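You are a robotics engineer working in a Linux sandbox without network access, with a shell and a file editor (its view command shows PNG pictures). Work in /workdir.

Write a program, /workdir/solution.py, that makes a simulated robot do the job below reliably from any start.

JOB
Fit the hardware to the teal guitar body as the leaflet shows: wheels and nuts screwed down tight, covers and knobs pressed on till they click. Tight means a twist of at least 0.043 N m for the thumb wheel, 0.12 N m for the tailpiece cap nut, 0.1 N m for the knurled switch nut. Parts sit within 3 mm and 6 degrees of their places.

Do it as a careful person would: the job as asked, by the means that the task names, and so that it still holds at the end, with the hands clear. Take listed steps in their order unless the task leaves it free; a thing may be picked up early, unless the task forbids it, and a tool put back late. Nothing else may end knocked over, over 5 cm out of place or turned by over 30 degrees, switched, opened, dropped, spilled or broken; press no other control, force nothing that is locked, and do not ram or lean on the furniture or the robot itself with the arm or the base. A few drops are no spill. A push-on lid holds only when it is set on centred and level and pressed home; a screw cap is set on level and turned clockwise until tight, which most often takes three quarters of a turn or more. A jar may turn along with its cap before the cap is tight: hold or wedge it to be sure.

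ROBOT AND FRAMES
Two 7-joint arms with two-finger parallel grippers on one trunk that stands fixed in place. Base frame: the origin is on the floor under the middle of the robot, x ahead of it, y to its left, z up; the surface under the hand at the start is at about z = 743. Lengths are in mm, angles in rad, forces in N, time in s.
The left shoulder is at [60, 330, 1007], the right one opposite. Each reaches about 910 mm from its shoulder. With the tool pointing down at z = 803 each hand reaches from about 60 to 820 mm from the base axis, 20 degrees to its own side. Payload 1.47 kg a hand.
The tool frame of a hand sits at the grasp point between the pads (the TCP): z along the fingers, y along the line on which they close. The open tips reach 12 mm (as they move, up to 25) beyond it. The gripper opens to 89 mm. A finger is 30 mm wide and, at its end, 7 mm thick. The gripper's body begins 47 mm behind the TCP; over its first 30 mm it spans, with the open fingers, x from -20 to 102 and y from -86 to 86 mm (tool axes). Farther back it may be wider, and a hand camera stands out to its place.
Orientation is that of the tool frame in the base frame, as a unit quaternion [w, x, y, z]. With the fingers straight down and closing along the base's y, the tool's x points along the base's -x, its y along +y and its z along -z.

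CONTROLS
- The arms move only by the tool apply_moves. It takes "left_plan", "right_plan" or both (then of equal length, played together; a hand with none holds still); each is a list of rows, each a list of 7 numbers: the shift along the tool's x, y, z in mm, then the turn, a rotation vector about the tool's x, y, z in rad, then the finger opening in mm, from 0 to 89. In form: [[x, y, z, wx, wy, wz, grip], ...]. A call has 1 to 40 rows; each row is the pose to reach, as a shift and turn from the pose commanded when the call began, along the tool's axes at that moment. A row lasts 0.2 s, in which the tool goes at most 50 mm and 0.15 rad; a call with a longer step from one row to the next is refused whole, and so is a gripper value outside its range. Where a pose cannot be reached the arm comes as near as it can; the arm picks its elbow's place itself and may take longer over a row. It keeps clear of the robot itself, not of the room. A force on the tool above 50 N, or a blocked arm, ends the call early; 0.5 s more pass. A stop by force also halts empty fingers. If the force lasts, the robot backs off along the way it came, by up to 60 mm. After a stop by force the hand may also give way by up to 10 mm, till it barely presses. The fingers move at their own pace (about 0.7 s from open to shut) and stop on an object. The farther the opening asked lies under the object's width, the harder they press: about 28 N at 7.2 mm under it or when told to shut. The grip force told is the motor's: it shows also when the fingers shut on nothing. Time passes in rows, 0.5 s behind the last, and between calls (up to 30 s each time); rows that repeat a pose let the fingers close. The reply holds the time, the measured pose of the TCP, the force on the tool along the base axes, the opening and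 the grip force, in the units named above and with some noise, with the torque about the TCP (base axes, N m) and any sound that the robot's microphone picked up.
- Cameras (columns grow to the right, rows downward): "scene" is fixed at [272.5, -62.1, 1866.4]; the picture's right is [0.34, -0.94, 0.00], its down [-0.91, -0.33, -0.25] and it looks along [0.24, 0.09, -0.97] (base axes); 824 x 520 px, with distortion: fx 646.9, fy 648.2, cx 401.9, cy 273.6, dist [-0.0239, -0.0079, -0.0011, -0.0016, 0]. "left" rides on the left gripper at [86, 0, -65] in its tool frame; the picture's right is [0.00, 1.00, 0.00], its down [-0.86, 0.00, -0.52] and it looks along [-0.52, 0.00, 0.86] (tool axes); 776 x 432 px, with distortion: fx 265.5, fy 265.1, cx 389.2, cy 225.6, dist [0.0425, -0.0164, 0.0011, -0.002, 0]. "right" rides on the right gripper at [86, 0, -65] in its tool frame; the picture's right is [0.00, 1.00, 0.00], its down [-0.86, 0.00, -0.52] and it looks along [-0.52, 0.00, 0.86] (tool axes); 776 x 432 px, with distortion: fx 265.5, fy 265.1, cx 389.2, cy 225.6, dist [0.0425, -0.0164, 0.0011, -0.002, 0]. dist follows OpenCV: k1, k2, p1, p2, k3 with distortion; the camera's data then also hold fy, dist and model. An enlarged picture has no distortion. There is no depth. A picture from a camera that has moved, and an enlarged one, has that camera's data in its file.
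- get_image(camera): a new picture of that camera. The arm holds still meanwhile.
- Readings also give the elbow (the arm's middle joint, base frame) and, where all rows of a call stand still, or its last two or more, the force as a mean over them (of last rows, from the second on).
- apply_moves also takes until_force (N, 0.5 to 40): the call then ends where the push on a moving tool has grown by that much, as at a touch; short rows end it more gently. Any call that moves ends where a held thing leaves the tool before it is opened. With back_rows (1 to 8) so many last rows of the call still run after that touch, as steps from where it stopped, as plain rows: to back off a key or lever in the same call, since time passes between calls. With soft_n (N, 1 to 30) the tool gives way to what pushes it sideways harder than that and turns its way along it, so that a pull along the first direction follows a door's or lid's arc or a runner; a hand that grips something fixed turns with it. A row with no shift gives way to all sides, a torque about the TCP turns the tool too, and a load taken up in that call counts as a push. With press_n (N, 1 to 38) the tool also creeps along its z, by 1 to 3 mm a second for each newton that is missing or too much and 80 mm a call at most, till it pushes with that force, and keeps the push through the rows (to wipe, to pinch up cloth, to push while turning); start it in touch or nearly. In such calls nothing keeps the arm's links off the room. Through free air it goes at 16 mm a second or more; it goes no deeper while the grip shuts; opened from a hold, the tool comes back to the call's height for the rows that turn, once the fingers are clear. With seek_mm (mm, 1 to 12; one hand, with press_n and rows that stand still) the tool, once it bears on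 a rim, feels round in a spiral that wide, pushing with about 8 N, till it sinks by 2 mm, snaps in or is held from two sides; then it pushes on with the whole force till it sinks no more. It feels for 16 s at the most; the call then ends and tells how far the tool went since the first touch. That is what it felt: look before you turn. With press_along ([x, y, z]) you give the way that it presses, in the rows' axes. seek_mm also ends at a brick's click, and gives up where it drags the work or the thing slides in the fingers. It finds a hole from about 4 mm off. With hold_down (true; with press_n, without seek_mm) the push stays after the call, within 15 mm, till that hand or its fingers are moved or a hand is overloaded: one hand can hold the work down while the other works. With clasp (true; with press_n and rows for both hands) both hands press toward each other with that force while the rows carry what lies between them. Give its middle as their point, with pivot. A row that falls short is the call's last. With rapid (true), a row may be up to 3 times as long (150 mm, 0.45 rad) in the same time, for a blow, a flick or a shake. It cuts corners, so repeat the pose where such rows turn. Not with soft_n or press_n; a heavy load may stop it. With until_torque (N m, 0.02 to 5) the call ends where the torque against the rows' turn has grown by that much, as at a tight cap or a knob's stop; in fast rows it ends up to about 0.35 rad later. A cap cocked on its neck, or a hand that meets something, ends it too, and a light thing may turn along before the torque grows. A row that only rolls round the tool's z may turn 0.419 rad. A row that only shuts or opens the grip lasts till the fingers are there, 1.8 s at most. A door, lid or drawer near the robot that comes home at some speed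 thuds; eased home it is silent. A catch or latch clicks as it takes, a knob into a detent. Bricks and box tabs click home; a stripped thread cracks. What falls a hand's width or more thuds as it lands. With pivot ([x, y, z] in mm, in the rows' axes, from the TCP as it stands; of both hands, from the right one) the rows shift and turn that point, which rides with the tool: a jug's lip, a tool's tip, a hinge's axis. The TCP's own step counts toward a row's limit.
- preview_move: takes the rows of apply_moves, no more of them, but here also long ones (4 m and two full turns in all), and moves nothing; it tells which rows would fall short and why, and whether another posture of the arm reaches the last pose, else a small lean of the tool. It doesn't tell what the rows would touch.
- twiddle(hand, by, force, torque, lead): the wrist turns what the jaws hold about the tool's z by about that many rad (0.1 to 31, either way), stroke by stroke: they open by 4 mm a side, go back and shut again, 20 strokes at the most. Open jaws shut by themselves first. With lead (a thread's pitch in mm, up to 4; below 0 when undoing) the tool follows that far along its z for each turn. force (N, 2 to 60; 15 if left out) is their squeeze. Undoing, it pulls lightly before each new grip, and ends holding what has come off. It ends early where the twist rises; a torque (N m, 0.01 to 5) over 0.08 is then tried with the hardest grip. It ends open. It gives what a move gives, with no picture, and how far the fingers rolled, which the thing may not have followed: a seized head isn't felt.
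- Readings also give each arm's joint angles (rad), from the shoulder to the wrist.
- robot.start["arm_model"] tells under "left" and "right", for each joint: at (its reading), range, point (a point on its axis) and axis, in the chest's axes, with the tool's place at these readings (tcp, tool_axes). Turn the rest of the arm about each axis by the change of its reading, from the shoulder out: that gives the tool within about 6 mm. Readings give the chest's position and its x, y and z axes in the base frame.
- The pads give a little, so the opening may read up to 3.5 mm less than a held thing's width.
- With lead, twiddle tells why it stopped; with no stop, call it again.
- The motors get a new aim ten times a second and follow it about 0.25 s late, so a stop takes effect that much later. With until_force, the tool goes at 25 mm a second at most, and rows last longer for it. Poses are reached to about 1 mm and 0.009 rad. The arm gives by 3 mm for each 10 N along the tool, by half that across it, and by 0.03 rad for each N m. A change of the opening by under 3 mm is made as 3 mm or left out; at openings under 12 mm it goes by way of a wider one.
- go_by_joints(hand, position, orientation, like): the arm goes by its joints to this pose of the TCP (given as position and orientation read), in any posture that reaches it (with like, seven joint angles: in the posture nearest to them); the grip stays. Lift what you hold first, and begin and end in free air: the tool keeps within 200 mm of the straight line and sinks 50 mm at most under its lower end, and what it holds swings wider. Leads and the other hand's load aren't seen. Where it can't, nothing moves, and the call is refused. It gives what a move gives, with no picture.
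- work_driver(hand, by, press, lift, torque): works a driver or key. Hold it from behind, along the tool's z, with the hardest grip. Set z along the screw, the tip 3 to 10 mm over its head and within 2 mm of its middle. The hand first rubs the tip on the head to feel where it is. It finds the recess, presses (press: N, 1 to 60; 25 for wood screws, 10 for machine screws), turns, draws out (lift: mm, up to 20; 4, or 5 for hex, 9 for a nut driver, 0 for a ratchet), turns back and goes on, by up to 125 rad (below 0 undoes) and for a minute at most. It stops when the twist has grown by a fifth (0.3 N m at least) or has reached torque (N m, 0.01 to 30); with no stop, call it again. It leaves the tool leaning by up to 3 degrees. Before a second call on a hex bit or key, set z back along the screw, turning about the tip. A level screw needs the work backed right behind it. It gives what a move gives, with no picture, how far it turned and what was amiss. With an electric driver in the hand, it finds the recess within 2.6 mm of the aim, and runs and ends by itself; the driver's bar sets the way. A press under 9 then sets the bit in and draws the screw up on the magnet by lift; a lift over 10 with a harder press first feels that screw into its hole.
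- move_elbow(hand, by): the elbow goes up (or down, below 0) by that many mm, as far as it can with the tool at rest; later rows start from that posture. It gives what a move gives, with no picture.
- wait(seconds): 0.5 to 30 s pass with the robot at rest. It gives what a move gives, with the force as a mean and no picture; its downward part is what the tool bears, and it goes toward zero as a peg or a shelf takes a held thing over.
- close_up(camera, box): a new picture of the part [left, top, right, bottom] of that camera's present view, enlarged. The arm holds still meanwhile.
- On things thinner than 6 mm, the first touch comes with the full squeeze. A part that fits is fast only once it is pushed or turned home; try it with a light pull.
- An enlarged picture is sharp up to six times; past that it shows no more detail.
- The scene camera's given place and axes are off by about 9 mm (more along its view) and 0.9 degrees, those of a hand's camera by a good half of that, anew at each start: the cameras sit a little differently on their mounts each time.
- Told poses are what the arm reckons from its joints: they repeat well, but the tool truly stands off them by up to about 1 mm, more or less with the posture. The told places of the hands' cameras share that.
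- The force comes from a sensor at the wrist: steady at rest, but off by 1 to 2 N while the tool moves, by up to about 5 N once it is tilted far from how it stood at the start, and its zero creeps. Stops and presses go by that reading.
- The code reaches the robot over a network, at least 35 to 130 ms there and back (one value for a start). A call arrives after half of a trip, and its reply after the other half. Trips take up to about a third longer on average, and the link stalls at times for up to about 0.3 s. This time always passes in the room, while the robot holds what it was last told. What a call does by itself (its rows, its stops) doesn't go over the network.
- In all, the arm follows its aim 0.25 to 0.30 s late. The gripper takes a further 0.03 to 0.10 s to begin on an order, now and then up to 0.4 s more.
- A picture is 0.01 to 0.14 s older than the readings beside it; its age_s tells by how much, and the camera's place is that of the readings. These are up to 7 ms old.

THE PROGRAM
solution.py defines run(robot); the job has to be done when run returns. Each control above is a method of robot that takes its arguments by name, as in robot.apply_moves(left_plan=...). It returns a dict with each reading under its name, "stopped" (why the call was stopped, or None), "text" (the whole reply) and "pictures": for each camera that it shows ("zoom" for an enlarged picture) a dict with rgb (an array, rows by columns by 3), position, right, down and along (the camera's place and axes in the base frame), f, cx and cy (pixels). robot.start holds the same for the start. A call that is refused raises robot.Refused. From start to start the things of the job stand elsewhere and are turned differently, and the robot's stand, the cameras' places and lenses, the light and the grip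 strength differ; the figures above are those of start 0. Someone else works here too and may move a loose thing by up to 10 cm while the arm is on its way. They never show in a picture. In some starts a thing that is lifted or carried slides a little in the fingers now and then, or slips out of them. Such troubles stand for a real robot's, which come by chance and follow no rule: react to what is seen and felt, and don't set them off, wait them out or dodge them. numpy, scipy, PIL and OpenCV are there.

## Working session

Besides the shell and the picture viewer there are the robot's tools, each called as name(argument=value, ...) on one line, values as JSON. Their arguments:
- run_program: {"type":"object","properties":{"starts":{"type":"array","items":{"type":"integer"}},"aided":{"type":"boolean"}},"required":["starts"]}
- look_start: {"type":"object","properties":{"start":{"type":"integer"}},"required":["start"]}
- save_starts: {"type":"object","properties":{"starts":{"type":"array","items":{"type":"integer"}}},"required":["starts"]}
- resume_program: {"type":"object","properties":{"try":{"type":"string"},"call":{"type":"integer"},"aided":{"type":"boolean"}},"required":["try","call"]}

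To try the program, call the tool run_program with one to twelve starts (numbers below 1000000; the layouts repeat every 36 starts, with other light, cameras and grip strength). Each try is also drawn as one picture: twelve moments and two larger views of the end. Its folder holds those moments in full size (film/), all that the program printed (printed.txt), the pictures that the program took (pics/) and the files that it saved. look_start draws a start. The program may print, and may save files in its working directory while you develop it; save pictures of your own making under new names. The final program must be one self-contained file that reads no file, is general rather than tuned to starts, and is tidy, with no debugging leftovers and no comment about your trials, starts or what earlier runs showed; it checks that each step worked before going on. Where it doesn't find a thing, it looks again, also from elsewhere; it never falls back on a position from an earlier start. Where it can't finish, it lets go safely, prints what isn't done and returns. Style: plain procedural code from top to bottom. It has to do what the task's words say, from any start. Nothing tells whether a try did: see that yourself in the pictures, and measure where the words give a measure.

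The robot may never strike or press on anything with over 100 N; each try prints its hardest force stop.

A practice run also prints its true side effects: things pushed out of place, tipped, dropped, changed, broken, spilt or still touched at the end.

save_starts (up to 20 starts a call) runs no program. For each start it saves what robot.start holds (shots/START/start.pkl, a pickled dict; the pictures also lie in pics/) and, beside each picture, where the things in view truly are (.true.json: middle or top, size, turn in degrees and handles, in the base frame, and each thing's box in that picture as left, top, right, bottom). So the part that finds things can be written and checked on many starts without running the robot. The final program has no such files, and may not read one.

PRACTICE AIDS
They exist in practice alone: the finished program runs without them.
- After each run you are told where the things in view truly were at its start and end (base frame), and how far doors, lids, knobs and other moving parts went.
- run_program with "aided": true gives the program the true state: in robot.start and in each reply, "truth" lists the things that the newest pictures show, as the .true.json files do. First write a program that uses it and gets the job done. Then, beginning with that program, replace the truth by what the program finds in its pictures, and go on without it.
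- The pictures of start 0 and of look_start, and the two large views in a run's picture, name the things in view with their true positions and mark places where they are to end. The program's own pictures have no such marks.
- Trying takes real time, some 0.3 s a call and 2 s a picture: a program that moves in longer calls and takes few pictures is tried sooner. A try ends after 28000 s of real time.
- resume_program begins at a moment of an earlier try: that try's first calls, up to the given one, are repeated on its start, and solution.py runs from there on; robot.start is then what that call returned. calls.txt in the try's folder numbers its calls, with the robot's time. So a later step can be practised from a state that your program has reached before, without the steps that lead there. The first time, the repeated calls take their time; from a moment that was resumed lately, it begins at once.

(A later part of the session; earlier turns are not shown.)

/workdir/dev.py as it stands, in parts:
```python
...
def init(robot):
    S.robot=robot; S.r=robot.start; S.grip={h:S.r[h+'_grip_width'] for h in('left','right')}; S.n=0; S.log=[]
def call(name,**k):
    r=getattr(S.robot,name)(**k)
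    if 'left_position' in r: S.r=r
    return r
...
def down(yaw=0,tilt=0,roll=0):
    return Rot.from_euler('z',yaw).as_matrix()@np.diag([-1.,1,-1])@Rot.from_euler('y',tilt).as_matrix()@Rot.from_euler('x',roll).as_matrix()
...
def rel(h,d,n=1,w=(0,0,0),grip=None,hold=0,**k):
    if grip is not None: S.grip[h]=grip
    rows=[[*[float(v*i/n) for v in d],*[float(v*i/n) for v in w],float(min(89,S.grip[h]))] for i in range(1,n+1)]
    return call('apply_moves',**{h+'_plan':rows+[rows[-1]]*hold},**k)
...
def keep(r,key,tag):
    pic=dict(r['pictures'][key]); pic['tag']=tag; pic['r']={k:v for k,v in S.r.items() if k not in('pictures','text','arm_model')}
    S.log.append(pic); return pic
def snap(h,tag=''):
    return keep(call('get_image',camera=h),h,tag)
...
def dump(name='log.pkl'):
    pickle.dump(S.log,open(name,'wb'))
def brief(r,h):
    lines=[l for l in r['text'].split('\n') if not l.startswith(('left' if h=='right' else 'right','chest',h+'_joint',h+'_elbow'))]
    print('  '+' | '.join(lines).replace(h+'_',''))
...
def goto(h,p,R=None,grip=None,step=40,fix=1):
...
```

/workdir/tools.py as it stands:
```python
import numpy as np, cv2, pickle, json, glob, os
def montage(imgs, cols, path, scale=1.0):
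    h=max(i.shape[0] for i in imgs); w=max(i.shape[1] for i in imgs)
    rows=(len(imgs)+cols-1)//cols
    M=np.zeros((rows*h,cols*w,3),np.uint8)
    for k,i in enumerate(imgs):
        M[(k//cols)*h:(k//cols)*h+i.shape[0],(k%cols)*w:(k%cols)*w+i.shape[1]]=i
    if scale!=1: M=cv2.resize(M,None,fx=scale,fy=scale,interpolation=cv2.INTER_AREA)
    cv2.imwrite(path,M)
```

run_program(starts=[0], aided=true)

```text
start 0: the program ran to its end; ended at 125 s after 184 calls; force stops 0; side effects: none; picture: runs/006_start0/film.png
truly, at the start (base frame, mm): saddle bridge middle [675.0, 356.0, 746.0], turned -106.0 degrees; tailpiece middle [629.0, 266.0, 746.0], turned -143.0 degrees; switch ring middle [543.0, 283.0, 756.0], turned -97.0 degrees; soapbar pickup middle [354.0, -321.0, 751.0], turned -94.0 degrees; soapbar pickup middle [491.0, -335.0, 751.0], turned -102.0 degrees; knurled switch nut middle [537.0, 233.0, 756.0], turned -97.0 degrees; soapbar cover middle [556.0, 380.0, 747.0], turned -77.0 degrees; thumb wheel middle [697.0, 200.0, 743.0], turned 56.0 degrees; tailpiece cap nut middle [391.0, 240.0, 747.0], turned 170.0 degrees; soapbar cover middle [678.0, -356.0, 747.0], turned -79.0 degrees; thumb wheel middle [297.0, -65.0, 743.0], turned -63.0 degrees; tailpiece cap nut middle [759.0, 183.0, 747.0], turned 177.0 degrees; gold knob middle [434.0, 370.0, 747.0], turned 65.0 degrees; black knob middle [383.0, 291.0, 747.0], turned -74.0 degrees; gold knob middle [333.0, 271.0, 747.0], turned -149.0 degrees; black knob middle [322.0, 335.0, 747.0], turned 23.0 degrees
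truly, at the end (base frame, mm): saddle bridge middle [675.0, 356.0, 746.0], turned -106.0 degrees; tailpiece middle [629.0, 266.0, 746.0], turned -143.0 degrees; switch ring middle [543.0, 283.0, 756.0], turned -97.0 degrees; soapbar pickup middle [354.0, -321.0, 751.0], turned -94.0 degrees; soapbar pickup middle [491.0, -335.0, 751.0], turned -102.0 degrees; knurled switch nut middle [537.0, 233.0, 756.0], turned -97.0 degrees; soapbar cover middle [556.0, 380.0, 747.0], turned -77.0 degrees; thumb wheel middle [697.0, 200.0, 743.0], turned 56.0 degrees; tailpiece cap nut middle [391.0, 240.0, 747.0], turned 170.0 degrees; soapbar cover middle [678.0, -356.0, 747.0], turned -79.0 degrees; thumb wheel middle [297.0, -65.0, 743.0], turned -63.0 degrees; tailpiece cap nut middle [759.0, 183.0, 747.0], turned 177.0 degrees; gold knob middle [434.0, 370.0, 747.0], turned 65.0 degrees; black knob middle [383.0, 291.0, 747.0], turned -74.0 degrees; gold knob middle [333.0, 271.0, 747.0], turned -149.0 degrees; black knob middle [322.0, 335.0, 747.0], turned 23.0 degrees
0] [1.152, 0.349, -0.538, 1.908, 0.223, 0.941, 0.504] [143.1, -211.0, 1267.0]
      [479.3, -0.2, 879.8] [0.002, 1.0, 0.003, 0.001]
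      [480.5, 0.0, 879.8] [0.002, 1.0, 0.003, 0.001]
right [480, 0, 880] -4.71 [480.1, -0.3, 880.2] [0.002, -0.704, 0.71, 0.002] [1.407, 0.426, -0.831, 1.904, 0.384, 0.972, 1.979] [123.0, -185.0, 1259.0]
      [479.5, 0.6, 879.9] [0.004, 0.71, -0.704, 0.0]
      [480.7, -0.1, 880.0] [-0.002, 0.709, -0.705, -0.002]
right [490, -120, 880] 0 [490.1, -120.4, 880.8] [0.0, 0.001, 1.0, 0.0] [0.709, 0.14, -0.26, 2.14, 0.045, 0.867, -2.721] [138.0, -281.1, 1289.8]
      [489.6, -119.6, 879.6] [0.0, 0.002, 1.0, -0.001]
      [490.2, -120.7, 879.5] [0.0, -0.002, 1.0, -0.001]
right [490, -120, 880] -3.14 [490.3, -120.2, 880.4] [0.0, 1.0, -0.001, 0.001] [1.019, 0.161, -0.581, 2.142, 0.113, 0.866, 0.372] [132.0, -268.2, 1289.1]
      [489.7, -120.0, 880.2] [0.002, 1.0, 0.005, -0.003]
      [489.7, -120.1, 880.1] [0.0, 1.0, 0.001, 0.001]
left [480, 0, 880] 0 [480.1, -1.0, 880.6] [0.002, 0.002, 1.0, 0.0] [0.227, 0.339, 0.483, 1.908, -0.197, 0.937, -2.34] [191.9, 274.0, 1268.0]
      [480.3, 0.5, 880.8] [0.002, 0.0, 1.0, 0.0]
      [479.7, 0.5, 879.9] [-0.002, 0.0, 1.0, -0.001]
left [480, 0, 880] -1.57 [479.9, 0.2, 880.0] [-0.001, 0.707, 0.707, 0.0] [0.766, 0.307, -0.11, 1.909, 0.04, 0.929, 2.21] [163.8, 237.9, 1270.0]
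      [480.0, 0.1, 880.1] [-0.001, 0.708, 0.706, 0.001]
      [480.2, -1.1, 880.0] [0.003, 0.708, 0.706, -0.002]
left [480, 0, 880] -3.14 [479.9, 0.5, 880.1] [-0.002, 1.0, 0.002, 0.002] [0.578, 0.304, 0.098, 1.915, -0.044, 0.925, 0.7] [171.9, 251.1, 1271.0]
      [480.5, 0.2, 879.6] [0.0, 1.0, 0.002, -0.002]
      [479.6, -0.5, 879.9] [-0.001, 1.0, 0.003, 0.002]
left [480, 0, 880] -4.71 [480.0, 0.9, 879.7] [-0.001, -0.705, 0.709, -0.001] [0.377, 0.316, 0.312, 1.915, -0.117, 0.927, -0.831] [183.0, 263.9, 1269.9]
      [480.3, -0.4, 880.2] [0.001, 0.708, -0.706, 0.001]
      [480.3, -0.4, 880.1] [0.001, 0.708, -0.706, 0.001]
left [420, 60, 860] -1.57 [420.1, 59.9, 859.8] [0.001, 0.705, 0.709, 0.0] [0.607, 0.084, 0.037, 2.276, -0.003, 0.778, 2.222] [122.0, 284.9, 1294.9]
      [420.0, 60.0, 859.7] [0.001, 0.709, 0.705, 0.0]
      [420.0, 59.8, 859.7] [-0.003, 0.706, 0.708, 0.002]
left [420, 60, 860] -3.14 [420.0, 60.1, 860.3] [0.001, 1.0, -0.003, -0.001] [0.522, 0.086, 0.12, 2.272, -0.01, 0.784, 0.646] [123.0, 285.9, 1294.9]
      [419.9, 60.0, 860.3] [0.002, 1.0, 0.004, 0.0]
      [419.6, 60.1, 860.1] [0.002, 1.0, -0.001, -0.001]
```

```bash
cd /workdir; head -20 runs/006_start0/printed.txt; python3 -c "
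from tools import *
L=pickle.load(open('runs/006_start0/log.pkl','rb'))
print([(i,p['tag']) for i,p in enumerate(L)])
montage([p['rgb'][::-1,::-1,::-1] for p in L if p['tag']=='leaf'],2,'tmp/a.png')
montage([p['rgb'][:,:,::-1] for p in L if p['tag'].startswith('finger')],2,'tmp/b.png',0.8)
"
```

```text
right [480, 0, 880] 0 [479.7, -0.3, 880.3] [0.0, 0.001, 1.0, -0.001] [0.771, 0.305, -0.115, 1.913, 0.042, 0.927, -2.503] [163.1, -237.8, 1271.0]
      [480.2, -0.3, 879.8] [0.0, 0.001, 1.0, -0.001]
      [479.7, 0.6, 879.7] [0.0, 0.001, 1.0, -0.001]
right [480, 0, 880] -1.57 [480.6, -0.5, 880.0] [-0.005, 0.705, 0.71, 0.001] [0.951, 0.319, -0.316, 1.909, 0.134, 0.932, -1.009] [154.2, -226.0, 1269.9]
      [479.6, 0.1, 880.1] [0.001, 0.708, 0.706, 0.0]
      [479.6, 0.2, 880.0] [0.002, 0.708, 0.706, -0.001]
right [480, 0, 880] -3.14 [480.8, 0.1, 880.1] [-0.003, 1.0, 0.002, 0.0] [1.152, 0.349, -0.538, 1.908, 0.223, 0.941, 0.504] [143.1, -211.0, 1267.0]
      [479.3, -0.2, 879.8] [0.002, 1.0, 0.003, 0.001]
      [480.5, 0.0, 879.8] [0.002, 1.0, 0.003, 0.001]
right [480, 0, 880] -4.71 [480.1, -0.3, 880.2] [0.002, -0.704, 0.71, 0.002] [1.407, 0.426, -0.831, 1.904, 0.384, 0.972, 1.979] [123.0, -185.0, 1259.0]
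      [479.5, 0.6, 879.9] [0.004, 0.71, -0.704, 0.0]
      [480.7, -0.1, 880.0] [-0.002, 0.709, -0.705, -0.002]
right [490, -120, 880] 0 [490.1, -120.4, 880.8] [0.0, 0.001, 1.0, 0.0] [0.709, 0.14, -0.26, 2.14, 0.045, 0.867, -2.721] [138.0, -281.1, 1289.8]
      [489.6, -119.6, 879.6] [0.0, 0.002, 1.0, -0.001]
      [490.2, -120.7, 879.5] [0.0, -0.002, 1.0, -0.001]
right [490, -120, 880] -3.14 [490.3, -120.2, 880.4] [0.0, 1.0, -0.001, 0.001] [1.019, 0.161, -0.581, 2.142, 0.113, 0.866, 0.372] [132.0, -268.2, 1289.1]
      [489.7, -120.0, 880.2] [0.002, 1.0, 0.005, -0.003]
      [489.7, -120.1, 880.1] [0.0, 1.0, 0.001, 0.001]
left [480, 0, 880] 0 [480.1, -1.0, 880.6] [0.002, 0.002, 1.0, 0.0] [0.227, 0.339, 0.483, 1.908, -0.197, 0.937, -2.34] [191.9, 274.0, 1268.0]
      [480.3, 0.5, 880.8] [0.002, 0.0, 1.0, 0.0]
[(0, 'wide'), (1, 'post0'), (2, 'post1'), (3, 'stud0'), (4, 'stud1'), (5, 'pot0'), (6, 'pot2'), (7, 'pot3'), (8, 'cav0'), (9, 'cav1'), (10, 'wide'), (11, 'post0'), (12, 'post1'), (13, 'stud0'), (14, 'stud1'), (15, 'pot0'), (16, 'pot1'), (17, 'pot2'), (18, 'cav0'), (19, 'wide'), (20, 'post0'), (21, 'post1'), (22, 'stud0'), (23, 'stud1'), (24, 'pot3'), (25, 'cav0'), (26, 'cav1'), (27, 'wide'), (28, 'post0'), (29, 'post1'), (30, 'stud0'), (31, 'stud1'), (32, 'pot0'), (33, 'pot1'), (34, 'pot2'), (35, 'cav0'), (36, 'wide'), (37, 'post0'), (38, 'post1'), (39, 'stud0'), (40, 'stud1'), (41, 'cav0'), (42, 'cav1'), (43, 'wide'), (44, 'post0'), (45, 'post1'), (46, 'stud0'), (47, 'stud1'), (48, 'pot3'), (49, 'switch'), (50, 'cav0'), (51, 'cav1'), (52, 'switch'), (53, 'switch'), (54, 'switch'), (55, 'leaf'), (56, 'leaf'), (57, 'leaf'), (58, 'leaf'), (59, 'leaf'), (60, 'leaf'), (61, 'leaf'), (62, 'wide'), (63, 'post0'), (64, 'post1'), (65, 'stud0'), (66, 'stud1'), (67, 'pot0'), (68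, 'pot2'), (69, 'pot3'), (70, 'cav0'), (71, 'cav1'), (72, 'wide'), (73, 'post0'), (74, 'post1'), (75, 'stud0'), (76, 'stud1'), (77, 'pot0'), (78, 'pot1'), (79, 'pot2'), (80, 'cav0'), (81, 'wide'), (82, 'post0'), (83, 'post1'), (84, 'stud0'), (85, 'stud1'), (86, 'pot3'), (87, 'cav0'), (88, 'cav1'), (89, 'wide'), (90, 'post0'), (91, 'post1'), (92, 'stud0'), (93, 'stud1'), (94, 'pot0'), (95, 'pot1'), (96, 'pot2'), (97, 'cav0'), (98, 'wide'), (99, 'stud0'), (100, 'stud1'), (101, 'pot1'), (102, 'pot2'), (103, 'pot3'), (104, 'wide'), (105, 'post0'), (106, 'stud0'), (107, 'pot0'), (108, 'pot1'), (109, 'pot2'), (110, 'pot3'), (111, 'cav0'), (112, 'finger89'), (113, 'finger89'), (114, 'finger60'), (115, 'finger60'), (116, 'finger35'), (117, 'finger35'), (118, 'finger19'), (119, 'finger19'), (120, 'finger0'), (121, 'finger0')]
```

View /workdir/tmp/a.png

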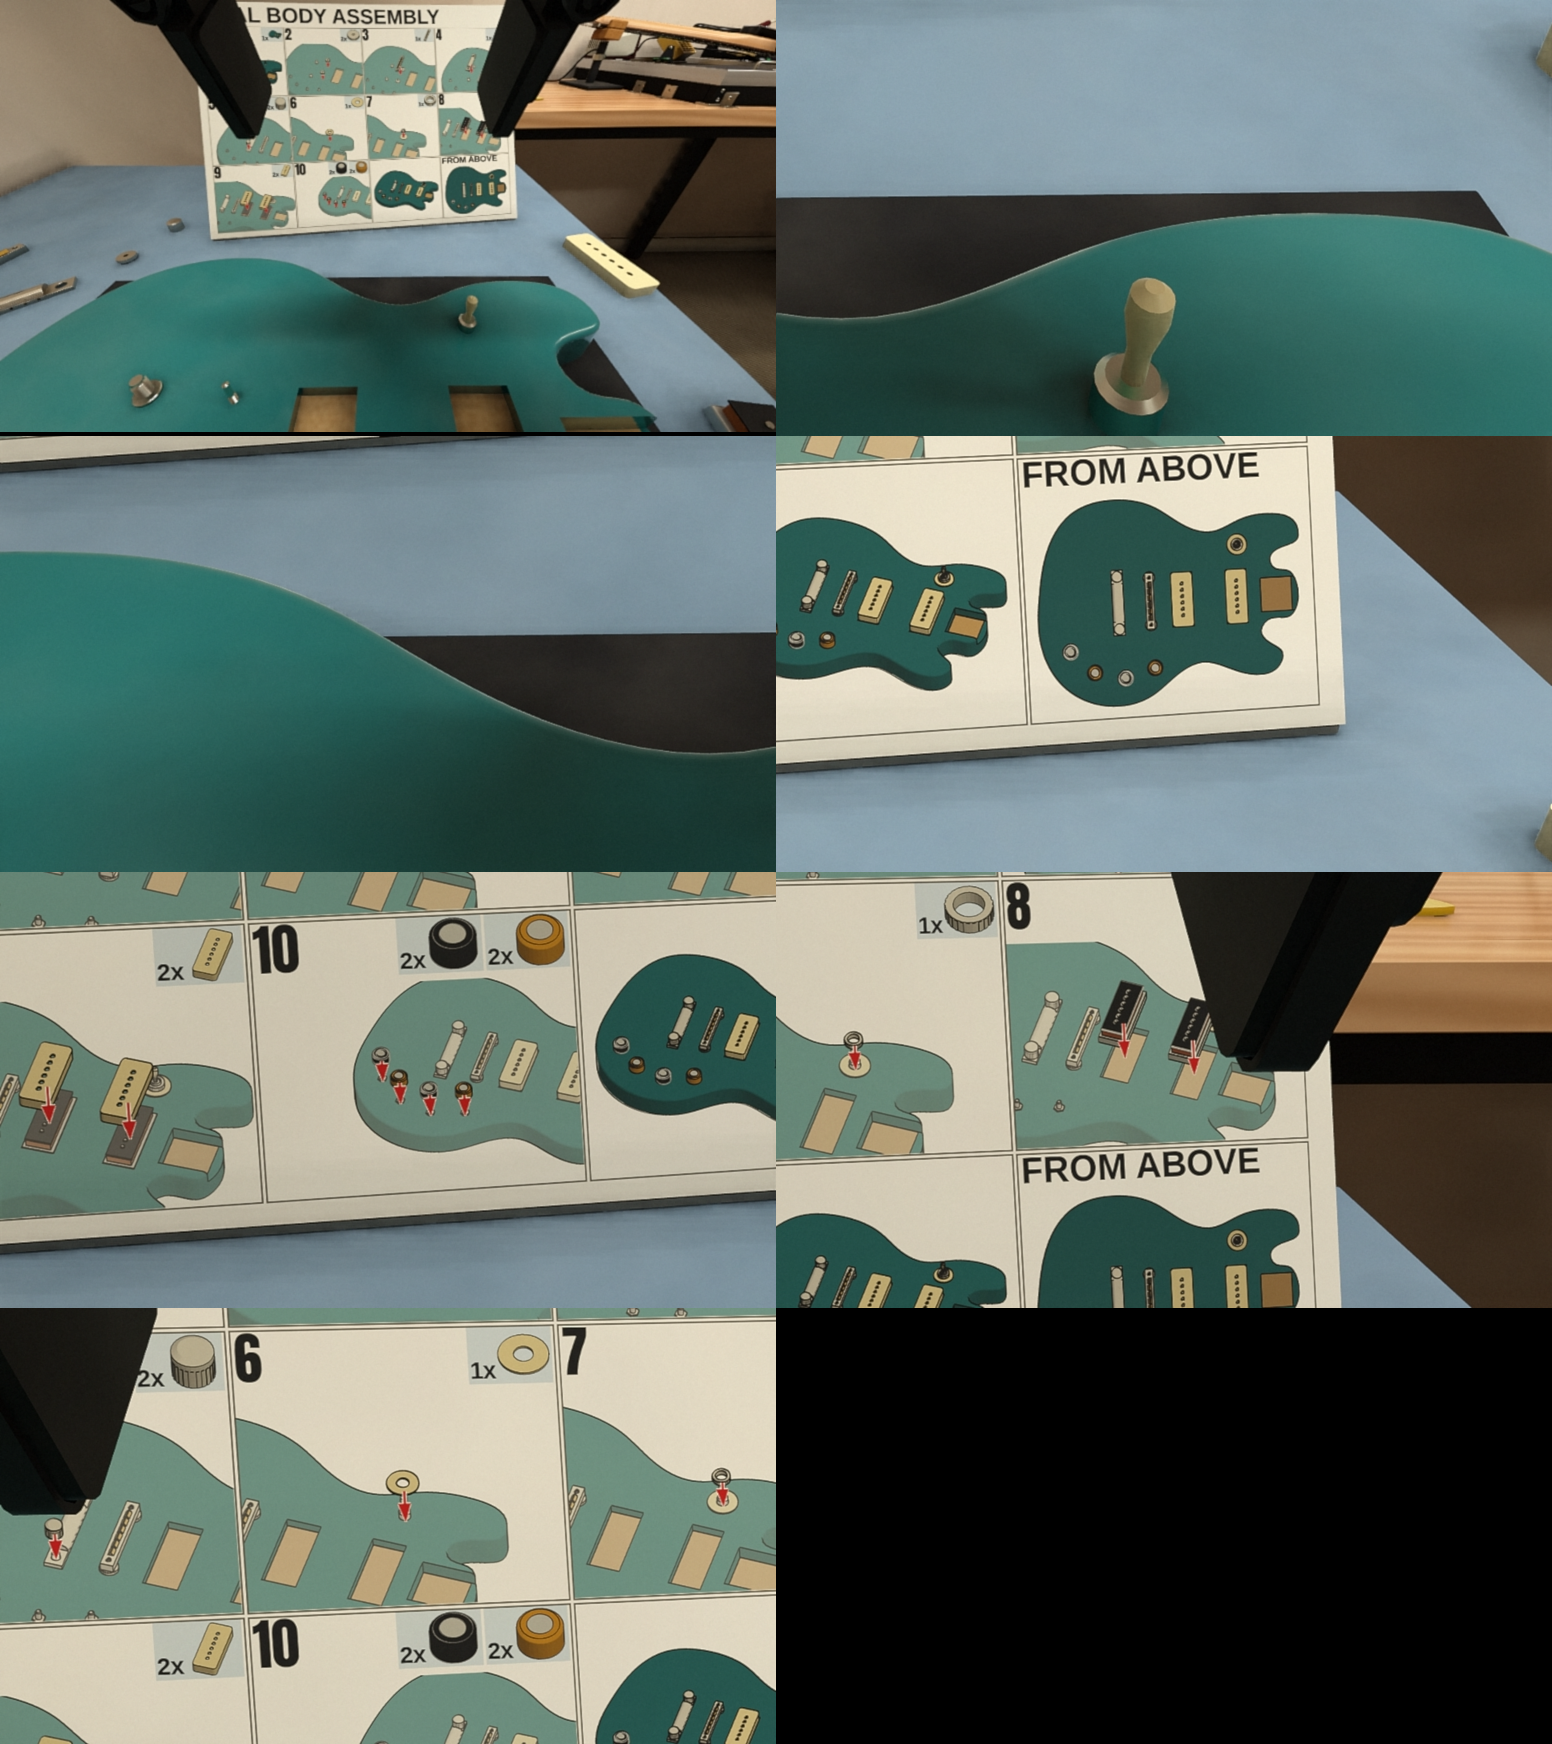

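View /workdir/tmp/b.png

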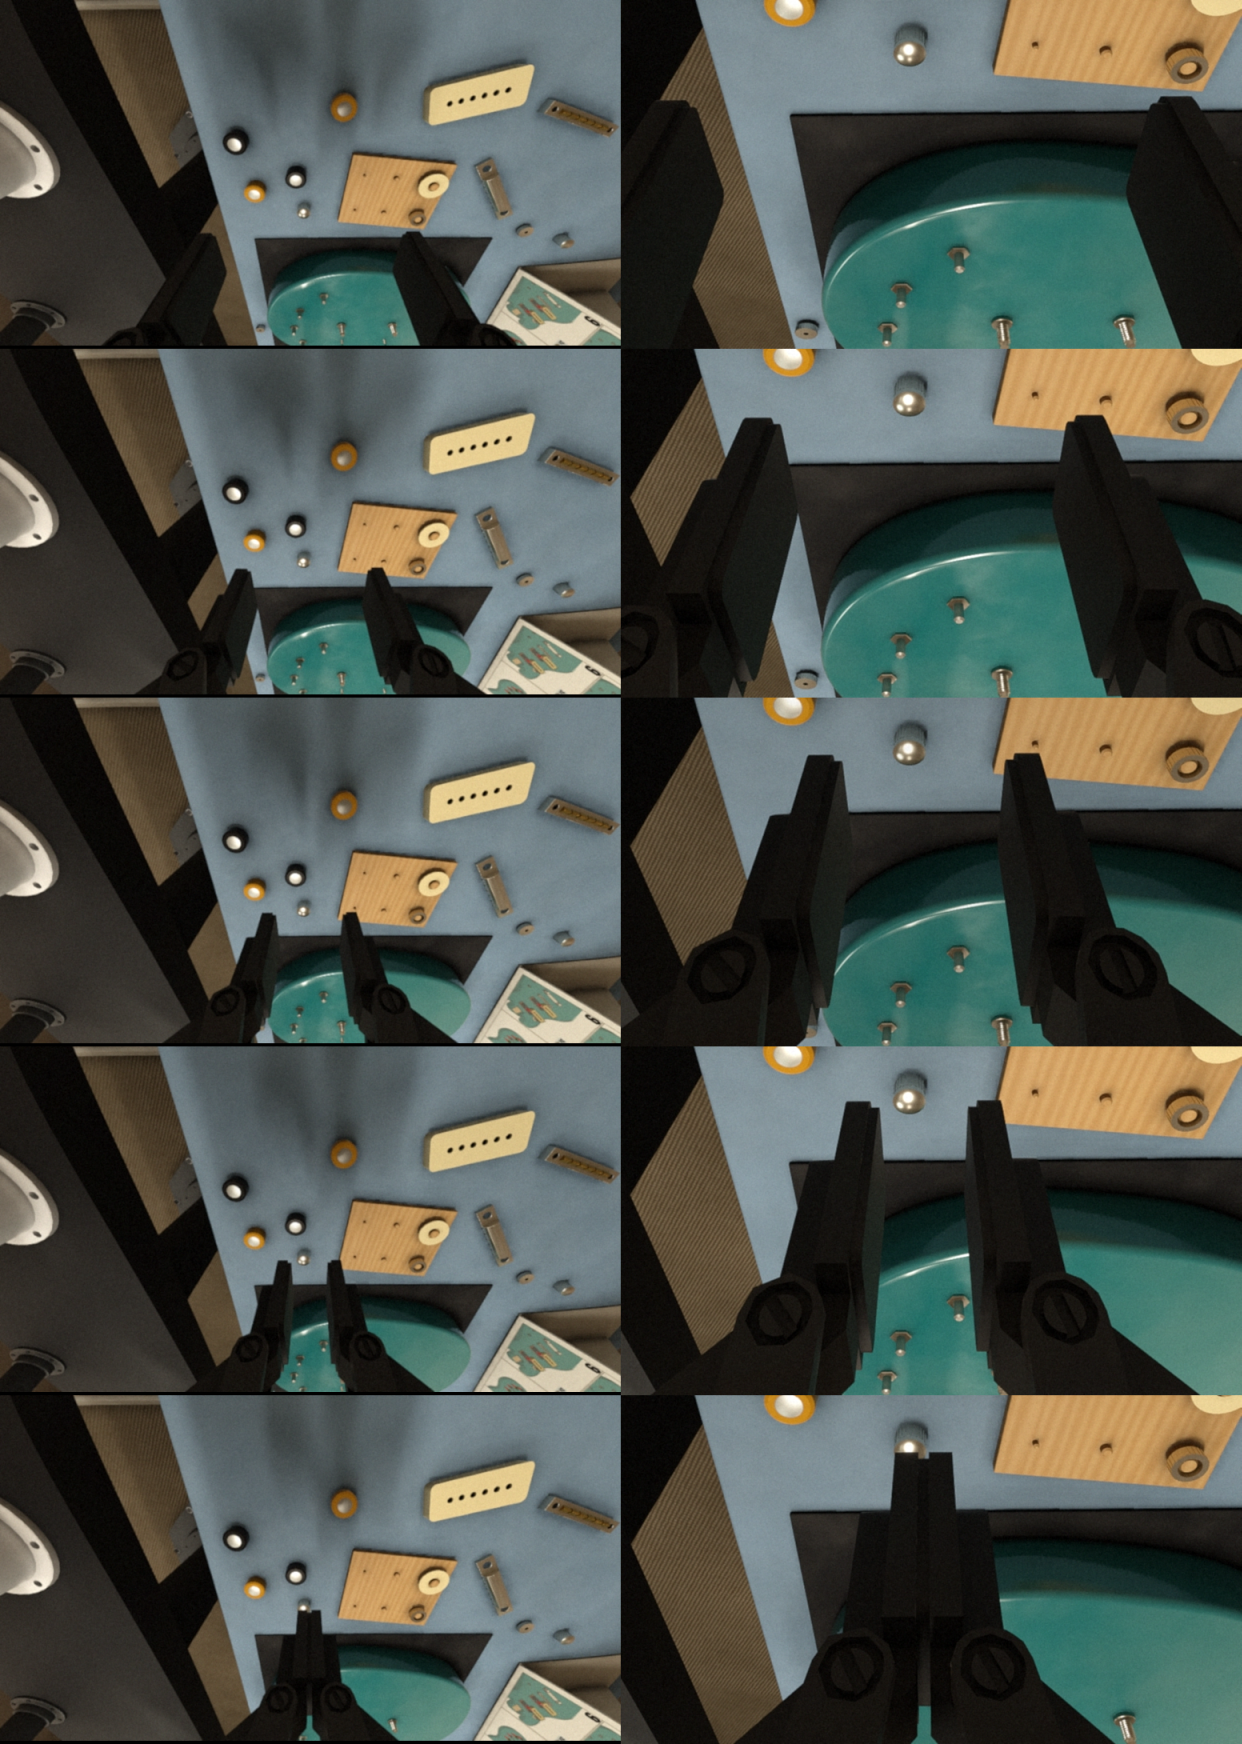

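```bash
cd /workdir; cat > e4.py <<'EOF'
def run(robot):
    init(robot)
    h='right'
    def pr(t,r): print(t,r['time'],r[h+'_position'],r[h+'_orientation'],r[h+'_wrist_force'],r[h+'_wrist_torque'],r[h+'_grip_width'])
    goto('left',[350,400,1000],down(-0.8))
    goto(h,[600,-120,950],down(0,-0.5)); snap(h,'leaf')
    keep(call('close_up',camera=h,box=[230,160,450,282]),'zoom','leaf')
    if abs(robot.start['left_position'][0]-419.8)<0.5:
        goto(h,[480,-50,880],down(0))
        for i in range(3): pr('wait',call('wait',seconds=0.5))
        for i in range(4): pr('zero',rel(h,[0,0,0]))
        for i in range(4): pr('zero5',rel(h,[0,0,0],5))
        for i in range(8): pr('x0.2',rel(h,[0.2,0,0]))
        for i in range(6): pr('z2',rel(h,[0,0,2]))
        for i in range(6): pr('z2slow',rel(h,[0,0,2],5,hold=3))
        for i in range(4): pr('z2until',rel(h,[0,0,2],2,until_force=3))
        for i in range(4): pr('x20',rel(h,[20*(-1)**i,0,0],2))
        for i in range(3): pr('wait',call('wait',seconds=0.5))
        pr('grip',rel(h,[0,0,0],grip=20))
        r=rel(h,[0,0,60],12,until_force=2); pr('touch',r); brief(r,h)
        for i in range(2): pr('wait',call('wait',seconds=0.5))
        for i in range(3): pr('zero',rel(h,[0,0,0]))
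        for i in range(4): pr('z.5',rel(h,[0,0,0.5],hold=2))
        for i in range(8): pr('z-.5',rel(h,[0,0,-0.5],hold=2))
        r=rel(h,[0,0,5],10,until_force=2); pr('touch',r); brief(r,h)
        r=rel(h,[0,0,0],10,press_n=10); pr('press',r); brief(r,h)
        for i in range(2): pr('wait',call('wait',seconds=0.5))
        pr('up',rel(h,[0,0,-20],2))
    dump()
EOF
cat dev.py e4.py > solution.py
```

```text
(no output)
```

run_program(starts=[0,1,3,6,9,13], aided=true)

```text
start 0: the program ran to its end; ended at 86 s after 74 calls; force stops 0; side effects: none; picture: runs/007_start0/film.png
truly, at the start (base frame, mm): saddle bridge middle [675.0, 356.0, 746.0], turned -106.0 degrees; tailpiece middle [629.0, 266.0, 746.0], turned -143.0 degrees; switch ring middle [543.0, 283.0, 756.0], turned -97.0 degrees; soapbar pickup middle [354.0, -321.0, 751.0], turned -94.0 degrees; soapbar pickup middle [491.0, -335.0, 751.0], turned -102.0 degrees; knurled switch nut middle [537.0, 233.0, 756.0], turned -97.0 degrees; soapbar cover middle [556.0, 380.0, 747.0], turned -77.0 degrees; thumb wheel middle [697.0, 200.0, 743.0], turned 56.0 degrees; tailpiece cap nut middle [391.0, 240.0, 747.0], turned 170.0 degrees; soapbar cover middle [678.0, -356.0, 747.0], turned -79.0 degrees; thumb wheel middle [297.0, -65.0, 743.0], turned -63.0 degrees; tailpiece cap nut middle [759.0, 183.0, 747.0], turned 177.0 degrees; gold knob middle [434.0, 370.0, 747.0], turned 65.0 degrees; black knob middle [383.0, 291.0, 747.0], turned -74.0 degrees; gold knob middle [333.0, 271.0, 747.0], turned -149.0 degrees; black knob middle [322.0, 335.0, 747.0], turned 23.0 degrees
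truly, at the end (base frame, mm): saddle bridge middle [675.0, 356.0, 746.0], turned -106.0 degrees; tailpiece middle [629.0, 266.0, 746.0], turned -143.0 degrees; switch ring middle [543.0, 283.0, 756.0], turned -97.0 degrees; soapbar pickup middle [354.0, -321.0, 751.0], turned -94.0 degrees; soapbar pickup middle [491.0, -335.0, 751.0], turned -102.0 degrees; knurled switch nut middle [537.0, 233.0, 756.0], turned -97.0 degrees; soapbar cover middle [556.0, 380.0, 747.0], turned -77.0 degrees; thumb wheel middle [697.0, 200.0, 743.0], turned 56.0 degrees; tailpiece cap nut middle [391.0, 240.0, 747.0], turned 170.0 degrees; soapbar cover middle [678.0, -356.0, 747.0], turned -79.0 degrees; thumb wheel middle [297.0, -65.0, 743.0], turned -63.0 degrees; tailpiece cap nut middle [759.0, 183.0, 747.0], turned 177.0 degrees; gold knob middle [434.0, 370.0, 747.0], turned 65.0 degrees; black knob middle [383.0, 291.0, 747.0], turned -74.0 degrees; gold knob middle [333.0, 271.0, 747.0], turned -149.0 degrees; black knob middle [322.0, 335.0, 747.0], turned 23.0 degrees
 64.2 [478.7, -50.0, 811.1] [0.0, 0.001, 1.0, 0.003] [0.3, 0.3, -0.1] [-0.05, 0.04, 0.0] 19.6
z.5 65.4 [478.9, -49.9, 811.0] [0.001, 0.001, 1.0, 0.004] [-0.2, 0.1, 1.8] [-0.02, -0.02, 0.0] 19.6
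z.5 66.6 [478.8, -49.9, 811.0] [0.001, 0.001, 1.0, 0.004] [0.4, 0.0, 2.3] [0.02, 0.0, -0.01] 19.6
z.5 67.8 [478.8, -49.9, 811.0] [0.001, 0.001, 1.0, 0.004] [0.1, 0.1, 2.4] [0.01, -0.05, 0.0] 19.6
z.5 69.0 [478.9, -49.7, 810.9] [0.001, 0.001, 1.0, 0.004] [-0.9, -0.1, 4.7] [-0.01, -0.01, -0.01] 19.6
z-.5 70.2 [478.9, -49.7, 810.9] [0.001, 0.001, 1.0, 0.004] [-0.7, -0.1, 4.5] [-0.01, 0.02, 0.0] 19.6
z-.5 71.4 [478.9, -49.9, 811.0] [0.001, 0.001, 1.0, 0.004] [-0.2, -0.3, 3.2] [-0.01, -0.02, 0.0] 19.6
z-.5 72.6 [478.9, -49.9, 811.0] [0.001, 0.001, 1.0, 0.004] [-0.3, -0.1, 3.1] [-0.03, -0.02, -0.01] 19.6
z-.5 73.8 [478.7, -49.9, 811.1] [0.0, 0.001, 1.0, 0.003] [0.2, 0.1, 0.3] [-0.04, 0.03, 0.0] 19.6
z-.5 74.9 [478.8, -49.9, 811.1] [0.0, 0.001, 1.0, 0.003] [-0.2, 0.1, 0.3] [-0.03, -0.01, 0.0] 19.6
z-.5 76.1 [478.8, -50.0, 812.0] [0.0, 0.001, 1.0, 0.003] [0.1, -0.2, -0.4] [0.04, 0.01, 0.0] 19.6
z-.5 77.3 [478.7, -50.0, 812.0] [0.0, 0.001, 1.0, 0.003] [-0.1, -0.1, -0.5] [0.02, -0.01, 0.0] 19.6
z-.5 78.5 [478.8, -49.8, 813.1] [0.0, 0.001, 1.0, 0.003] [0.0, 0.1, -0.1] [-0.02, 0.0, 0.0] 19.6
touch 80.2 [478.8, -50.0, 811.1] [0.0, 0.001, 1.0, 0.003] [0.0, 0.4, 0.1] [-0.06, 0.0, 0.0] 19.6
  time: 80.2 | position: [478.8, -50.0, 811.1] | orientation: [0.0, 0.001, 1.0, 0.003] | wrist_force: [0.0, 0.4, 0.1] | wrist_torque: [-0.06, 0.0, 0.0] | grip_width: 19.6 | finger_force: 0.0 | right joints allow a turn about the tool's z of: [6.283, -0.524] | stopped in row 6 (right hand): the force on the tool changed by as much as was asked; the commanded pose now lies on the row's line, as far along as the tool got
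press 82.8 [479.1, -47.4, 810.3] [0.002, 0.0, 1.0, 0.008] [-3.3, 1.4, 10.3] [0.13, 0.07, 0.0] 20.4
  time: 82.8 | position: [479.1, -47.4, 810.3] | orientation: [0.002, 0.0, 1.0, 0.008] | wrist_force: [-3.3, 1.4, 10.3] | mean force: [-3.07, 1.12, 9.34] | wrist_torque: [0.13, 0.07, 0.0] | grip_width: 20.4 | finger_force: 0.6 | right joints allow a turn about the tool's z of: [6.283, -0.524]
wait 83.8 [479.1, -47.4, 810.3] [0.002, 0.0, 1.0, 0.008] [-3.4, 1.4, 10.3] [0.12, 0.05, 0.01] 20.4
wait 84.9 [479.1, -47.4, 810.3] [0.002, -0.001, 1.0, 0.008] [-3.2, 1.4, 10.5] [0.12, 0.07, 0.01] 20.4
up 85.9 [478.7, -50.4, 824.2] [0.0, 0.001, 1.0, 0.003] [0.4, 0.1, -0.5] [-0.02, 0.06, 0.0] 19.6

start 1: the program ran to its end; ended at 14 s after 7 calls; force stops 0; side effects: none; picture: runs/007_start1/film.png
truly, at the start (base frame, mm): saddle bridge middle [382.0, 366.0, 746.0], turned 10.0 degrees; tailpiece middle [577.0, 226.0, 746.0], turned -5.0 degrees; switch ring middle [512.0, 256.0, 756.0], turned -82.0 degrees; soapbar pickup middle [332.0, -380.0, 751.0], turned 37.0 degrees; soapbar pickup middle [586.0, -388.0, 751.0], turned 154.0 degrees; knurled switch nut middle [519.0, 207.0, 756.0], turned -82.0 degrees; soapbar cover middle [692.0, 272.0, 747.0], turned -101.0 degrees; thumb wheel middle [353.0, 276.0, 743.0], turned -175.0 degrees; tailpiece cap nut middle [503.0, 317.0, 747.0], turned -177.0 degrees; soapbar cover middle [719.0, -367.0, 747.0], turned -172.0 degrees; thumb wheel middle [485.0, 179.0, 751.0], turned -24.0 degrees; tailpiece cap nut middle [297.0, -111.0, 747.0], turned -57.0 degrees; gold knob middle [584.0, 330.0, 747.0], turned 155.0 degrees; black knob middle [683.0, 63.0, 747.0], turned -156.0 degrees; gold knob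 middle [326.0, 197.0, 747.0], turned -152.0 degrees; black knob middle [300.0, 250.0, 747.0], turned 11.0 degrees
truly, at the end (base frame, mm): saddle bridge middle [382.0, 366.0, 746.0], turned 10.0 degrees; tailpiece middle [577.0, 226.0, 746.0], turned -5.0 degrees; switch ring middle [512.0, 256.0, 756.0], turned -82.0 degrees; soapbar pickup middle [332.0, -380.0, 751.0], turned 37.0 degrees; soapbar pickup middle [586.0, -388.0, 751.0], turned 154.0 degrees; knurled switch nut middle [519.0, 207.0, 756.0], turned -82.0 degrees; soapbar cover middle [692.0, 272.0, 747.0], turned -101.0 degrees; thumb wheel middle [353.0, 276.0, 743.0], turned -175.0 degrees; tailpiece cap nut middle [503.0, 317.0, 747.0], turned -177.0 degrees; soapbar cover middle [719.0, -367.0, 747.0], turned -172.0 degrees; thumb wheel middle [485.0, 179.0, 751.0], turned -24.0 degrees; tailpiece cap nut middle [297.0, -111.0, 747.0], turned -57.0 degrees; gold knob middle [584.0, 330.0, 747.0], turned 155.0 degrees; black knob middle [683.0, 63.0, 747.0], turned -156.0 degrees; gold knob middle [326.0, 197.0, 747.0], turned -152.0 degrees; black knob middle [300.0, 250.0, 747.0], turned 11.0 degrees

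start 3: the program ran to its end; ended at 13 s after 7 calls; force stops 0; side effects: none; picture: runs/007_start3/film.png
truly, at the start (base frame, mm): saddle bridge middle [635.0, 209.0, 746.0], turned 9.0 degrees; tailpiece middle [656.0, 323.0, 746.0], turned -21.0 degrees; switch ring middle [577.0, 238.0, 756.0], turned -85.0 degrees; soapbar pickup middle [423.0, -389.0, 751.0], turned -81.0 degrees; soapbar pickup middle [542.0, -389.0, 751.0], turned -92.0 degrees; knurled switch nut middle [582.0, 188.0, 756.0], turned -85.0 degrees; soapbar cover middle [691.0, 209.0, 747.0], turned -12.0 degrees; thumb wheel middle [401.0, 190.0, 743.0], turned -116.0 degrees; tailpiece cap nut middle [351.0, 166.0, 747.0], turned -108.0 degrees; soapbar cover middle [766.0, -402.0, 747.0], turned -65.0 degrees; thumb wheel middle [448.0, 195.0, 743.0], turned 124.0 degrees; tailpiece cap nut middle [400.0, 242.0, 747.0], turned -99.0 degrees; gold knob middle [481.0, 306.0, 747.0], turned 147.0 degrees; black knob middle [356.0, 261.0, 747.0], turned 58.0 degrees; gold knob middle [541.0, 329.0, 747.0], turned -26.0 degrees; black knob middle [368.0, 321.0, 747.0], turned 141.0 degrees
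truly, at the end (base frame, mm): saddle bridge middle [635.0, 209.0, 746.0], turned 9.0 degrees; tailpiece middle [656.0, 323.0, 746.0], turned -21.0 degrees; switch ring middle [577.0, 238.0, 756.0], turned -85.0 degrees; soapbar pickup middle [423.0, -389.0, 751.0], turned -81.0 degrees; soapbar pickup middle [542.0, -389.0, 751.0], turned -92.0 degrees; knurled switch nut middle [582.0, 188.0, 756.0], turned -85.0 degrees; soapbar cover middle [691.0, 209.0, 747.0], turned -12.0 degrees; thumb wheel middle [401.0, 190.0, 743.0], turned -116.0 degrees; tailpiece cap nut middle [351.0, 166.0, 747.0], turned -108.0 degrees; soapbar cover middle [766.0, -402.0, 747.0], turned -65.0 degrees; thumb wheel middle [448.0, 195.0, 743.0], turned 124.0 degrees; tailpiece cap nut middle [400.0, 242.0, 747.0], turned -99.0 degrees; gold knob middle [481.0, 306.0, 747.0], turned 147.0 degrees; black knob middle [356.0, 261.0, 747.0], turned 58.0 degrees; gold knob middle [541.0, 329.0, 747.0], turned -26.0 degrees; black knob middle [368.0, 321.0, 747.0], turned 141.0 degrees

start 6: the program ran to its end; ended at 13 s after 7 calls; force stops 0; side effects: none; picture: runs/007_start6/film.png
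truly, at the start (base frame, mm): saddle bridge middle [594.0, 247.0, 746.0], turned 164.0 degrees; tailpiece middle [398.0, 377.0, 746.0], turned 105.0 degrees; switch ring middle [470.0, 232.0, 756.0], turned -94.0 degrees; soapbar pickup middle [287.0, -392.0, 751.0], turned -107.0 degrees; soapbar pickup middle [416.0, -379.0, 751.0], turned -5.0 degrees; knurled switch nut middle [466.0, 182.0, 756.0], turned -94.0 degrees; soapbar cover middle [728.0, 149.0, 747.0], turned 110.0 degrees; thumb wheel middle [534.0, 205.0, 743.0], turned 126.0 degrees; tailpiece cap nut middle [379.0, 196.0, 755.0], turned -132.0 degrees; soapbar cover middle [501.0, -390.0, 747.0], turned -115.0 degrees; thumb wheel middle [534.0, 304.0, 743.0], turned 13.0 degrees; tailpiece cap nut middle [528.0, 156.0, 747.0], turned -62.0 degrees; gold knob middle [273.0, 281.0, 747.0], turned -58.0 degrees; black knob middle [264.0, 183.0, 747.0], turned -103.0 degrees; gold knob middle [318.0, 164.0, 747.0], turned -90.0 degrees; black knob middle [615.0, 172.0, 747.0], turned -7.0 degrees
truly, at the end (base frame, mm): saddle bridge middle [594.0, 247.0, 746.0], turned 164.0 degrees; tailpiece middle [398.0, 377.0, 746.0], turned 105.0 degrees; switch ring middle [470.0, 232.0, 756.0], turned -94.0 degrees; soapbar pickup middle [287.0, -392.0, 751.0], turned -107.0 degrees; soapbar pickup middle [416.0, -379.0, 751.0], turned -5.0 degrees; knurled switch nut middle [466.0, 182.0, 756.0], turned -94.0 degrees; soapbar cover middle [728.0, 149.0, 747.0], turned 110.0 degrees; thumb wheel middle [534.0, 205.0, 743.0], turned 126.0 degrees; tailpiece cap nut middle [379.0, 196.0, 755.0], turned -132.0 degrees; soapbar cover middle [501.0, -390.0, 747.0], turned -115.0 degrees; thumb wheel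 middle [534.0, 304.0, 743.0], turned 13.0 degrees; tailpiece cap nut middle [528.0, 156.0, 747.0], turned -62.0 degrees; gold knob middle [273.0, 281.0, 747.0], turned -58.0 degrees; black knob middle [264.0, 183.0, 747.0], turned -103.0 degrees; gold knob middle [318.0, 164.0, 747.0], turned -90.0 degrees; black knob middle [615.0, 172.0, 747.0], turned -7.0 degrees

start 9: the program ran to its end; ended at 14 s after 7 calls; force stops 0; side effects: none; picture: runs/007_start9/film.png
truly, at the start (base frame, mm): saddle bridge middle [636.0, 358.0, 746.0], turned 180.0 degrees; tailpiece middle [694.0, 247.0, 746.0], turned 12.0 degrees; switch ring middle [521.0, 337.0, 756.0], turned -90.0 degrees; soapbar pickup middle [362.0, -293.0, 751.0], turned -99.0 degrees; soapbar pickup middle [476.0, -286.0, 751.0], turned -164.0 degrees; knurled switch nut middle [521.0, 287.0, 756.0], turned -90.0 degrees; soapbar cover middle [786.0, 390.0, 747.0], turned 41.0 degrees; thumb wheel middle [326.0, 272.0, 743.0], turned -66.0 degrees; tailpiece cap nut middle [551.0, 429.0, 747.0], turned 0.0 degrees; soapbar cover middle [651.0, -275.0, 747.0], turned -93.0 degrees; thumb wheel middle [699.0, 97.0, 743.0], turned 151.0 degrees; tailpiece cap nut middle [393.0, 308.0, 747.0], turned -127.0 degrees; gold knob middle [583.0, 383.0, 747.0], turned -54.0 degrees; black knob middle [424.0, 398.0, 747.0], turned -95.0 degrees; gold knob middle [376.0, 405.0, 747.0], turned -105.0 degrees; black knob middle [481.0, 435.0, 747.0], turned -162.0 degrees
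truly, at the end (base frame, mm): saddle bridge middle [636.0, 358.0, 746.0], turned 180.0 degrees; tailpiece middle [694.0, 247.0, 746.0], turned 12.0 degrees; switch ring middle [521.0, 337.0, 756.0], turned -90.0 degrees; soapbar pickup middle [362.0, -293.0, 751.0], turned -99.0 degrees; soapbar pickup middle [476.0, -286.0, 751.0], turned -164.0 degrees; knurled switch nut middle [521.0, 287.0, 756.0], turned -90.0 degrees; soapbar cover middle [786.0, 390.0, 747.0], turned 41.0 degrees; thumb wheel middle [326.0, 272.0, 743.0], turned -66.0 degrees; tailpiece cap nut middle [551.0, 429.0, 747.0], turned 0.0 degrees; soapbar cover middle [651.0, -275.0, 747.0], turned -93.0 degrees; thumb wheel middle [699.0, 97.0, 743.0], turned 151.0 degrees; tailpiece cap nut middle [393.0, 308.0, 747.0], turned -127.0 degrees; gold knob middle [583.0, 383.0, 747.0], turned -54.0 degrees; black knob middle [424.0, 398.0, 747.0], turned -95.0 degrees; gold knob middle [376.0, 405.0, 747.0], turned -105.0 degrees; black knob middle [481.0, 435.0, 747.0], turned -162.0 degrees

start 13: the program ran to its end; ended at 13 s after 7 calls; force stops 0; side effects: none; picture: runs/007_start13/film.png
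truly, at the start (base frame, mm): saddle bridge middle [643.0, 415.0, 746.0], turned 8.0 degrees; tailpiece middle [541.0, 469.0, 746.0], turned -117.0 degrees; switch ring middle [581.0, 339.0, 756.0], turned -89.0 degrees; soapbar pickup middle [410.0, -274.0, 751.0], turned -91.0 degrees; soapbar pickup middle [522.0, -295.0, 751.0], turned 131.0 degrees; knurled switch nut middle [582.0, 289.0, 756.0], turned -89.0 degrees; soapbar cover middle [823.0, 311.0, 747.0], turned -35.0 degrees; thumb wheel middle [366.0, 308.0, 743.0], turned 93.0 degrees; tailpiece cap nut middle [539.0, 242.0, 749.0], turned -91.0 degrees; soapbar cover middle [706.0, -272.0, 747.0], turned 112.0 degrees; thumb wheel middle [644.0, 296.0, 743.0], turned -2.0 degrees; tailpiece cap nut middle [434.0, 395.0, 747.0], turned 46.0 degrees; gold knob middle [348.0, 205.0, 747.0], turned 71.0 degrees; black knob middle [357.0, 388.0, 747.0], turned -31.0 degrees; gold knob middle [801.0, 393.0, 747.0], turned -87.0 degrees; black knob middle [721.0, 329.0, 747.0], turned -136.0 degrees
truly, at the end (base frame, mm): saddle bridge middle [643.0, 415.0, 746.0], turned 8.0 degrees; tailpiece middle [541.0, 469.0, 746.0], turned -117.0 degrees; switch ring middle [581.0, 339.0, 756.0], turned -89.0 degrees; soapbar pickup middle [410.0, -274.0, 751.0], turned -91.0 degrees; soapbar pickup middle [522.0, -295.0, 751.0], turned 131.0 degrees; knurled switch nut middle [582.0, 289.0, 756.0], turned -89.0 degrees; soapbar cover middle [823.0, 311.0, 747.0], turned -35.0 degrees; thumb wheel middle [366.0, 308.0, 743.0], turned 93.0 degrees; tailpiece cap nut middle [539.0, 242.0, 749.0], turned -91.0 degrees; soapbar cover middle [706.0, -272.0, 747.0], turned 112.0 degrees; thumb wheel middle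 [644.0, 296.0, 743.0], turned -2.0 degrees; tailpiece cap nut middle [434.0, 395.0, 747.0], turned 46.0 degrees; gold knob middle [348.0, 205.0, 747.0], turned 71.0 degrees; black knob middle [357.0, 388.0, 747.0], turned -31.0 degrees; gold knob middle [801.0, 393.0, 747.0], turned -87.0 degrees; black knob middle [721.0, 329.0, 747.0], turned -136.0 degrees
```

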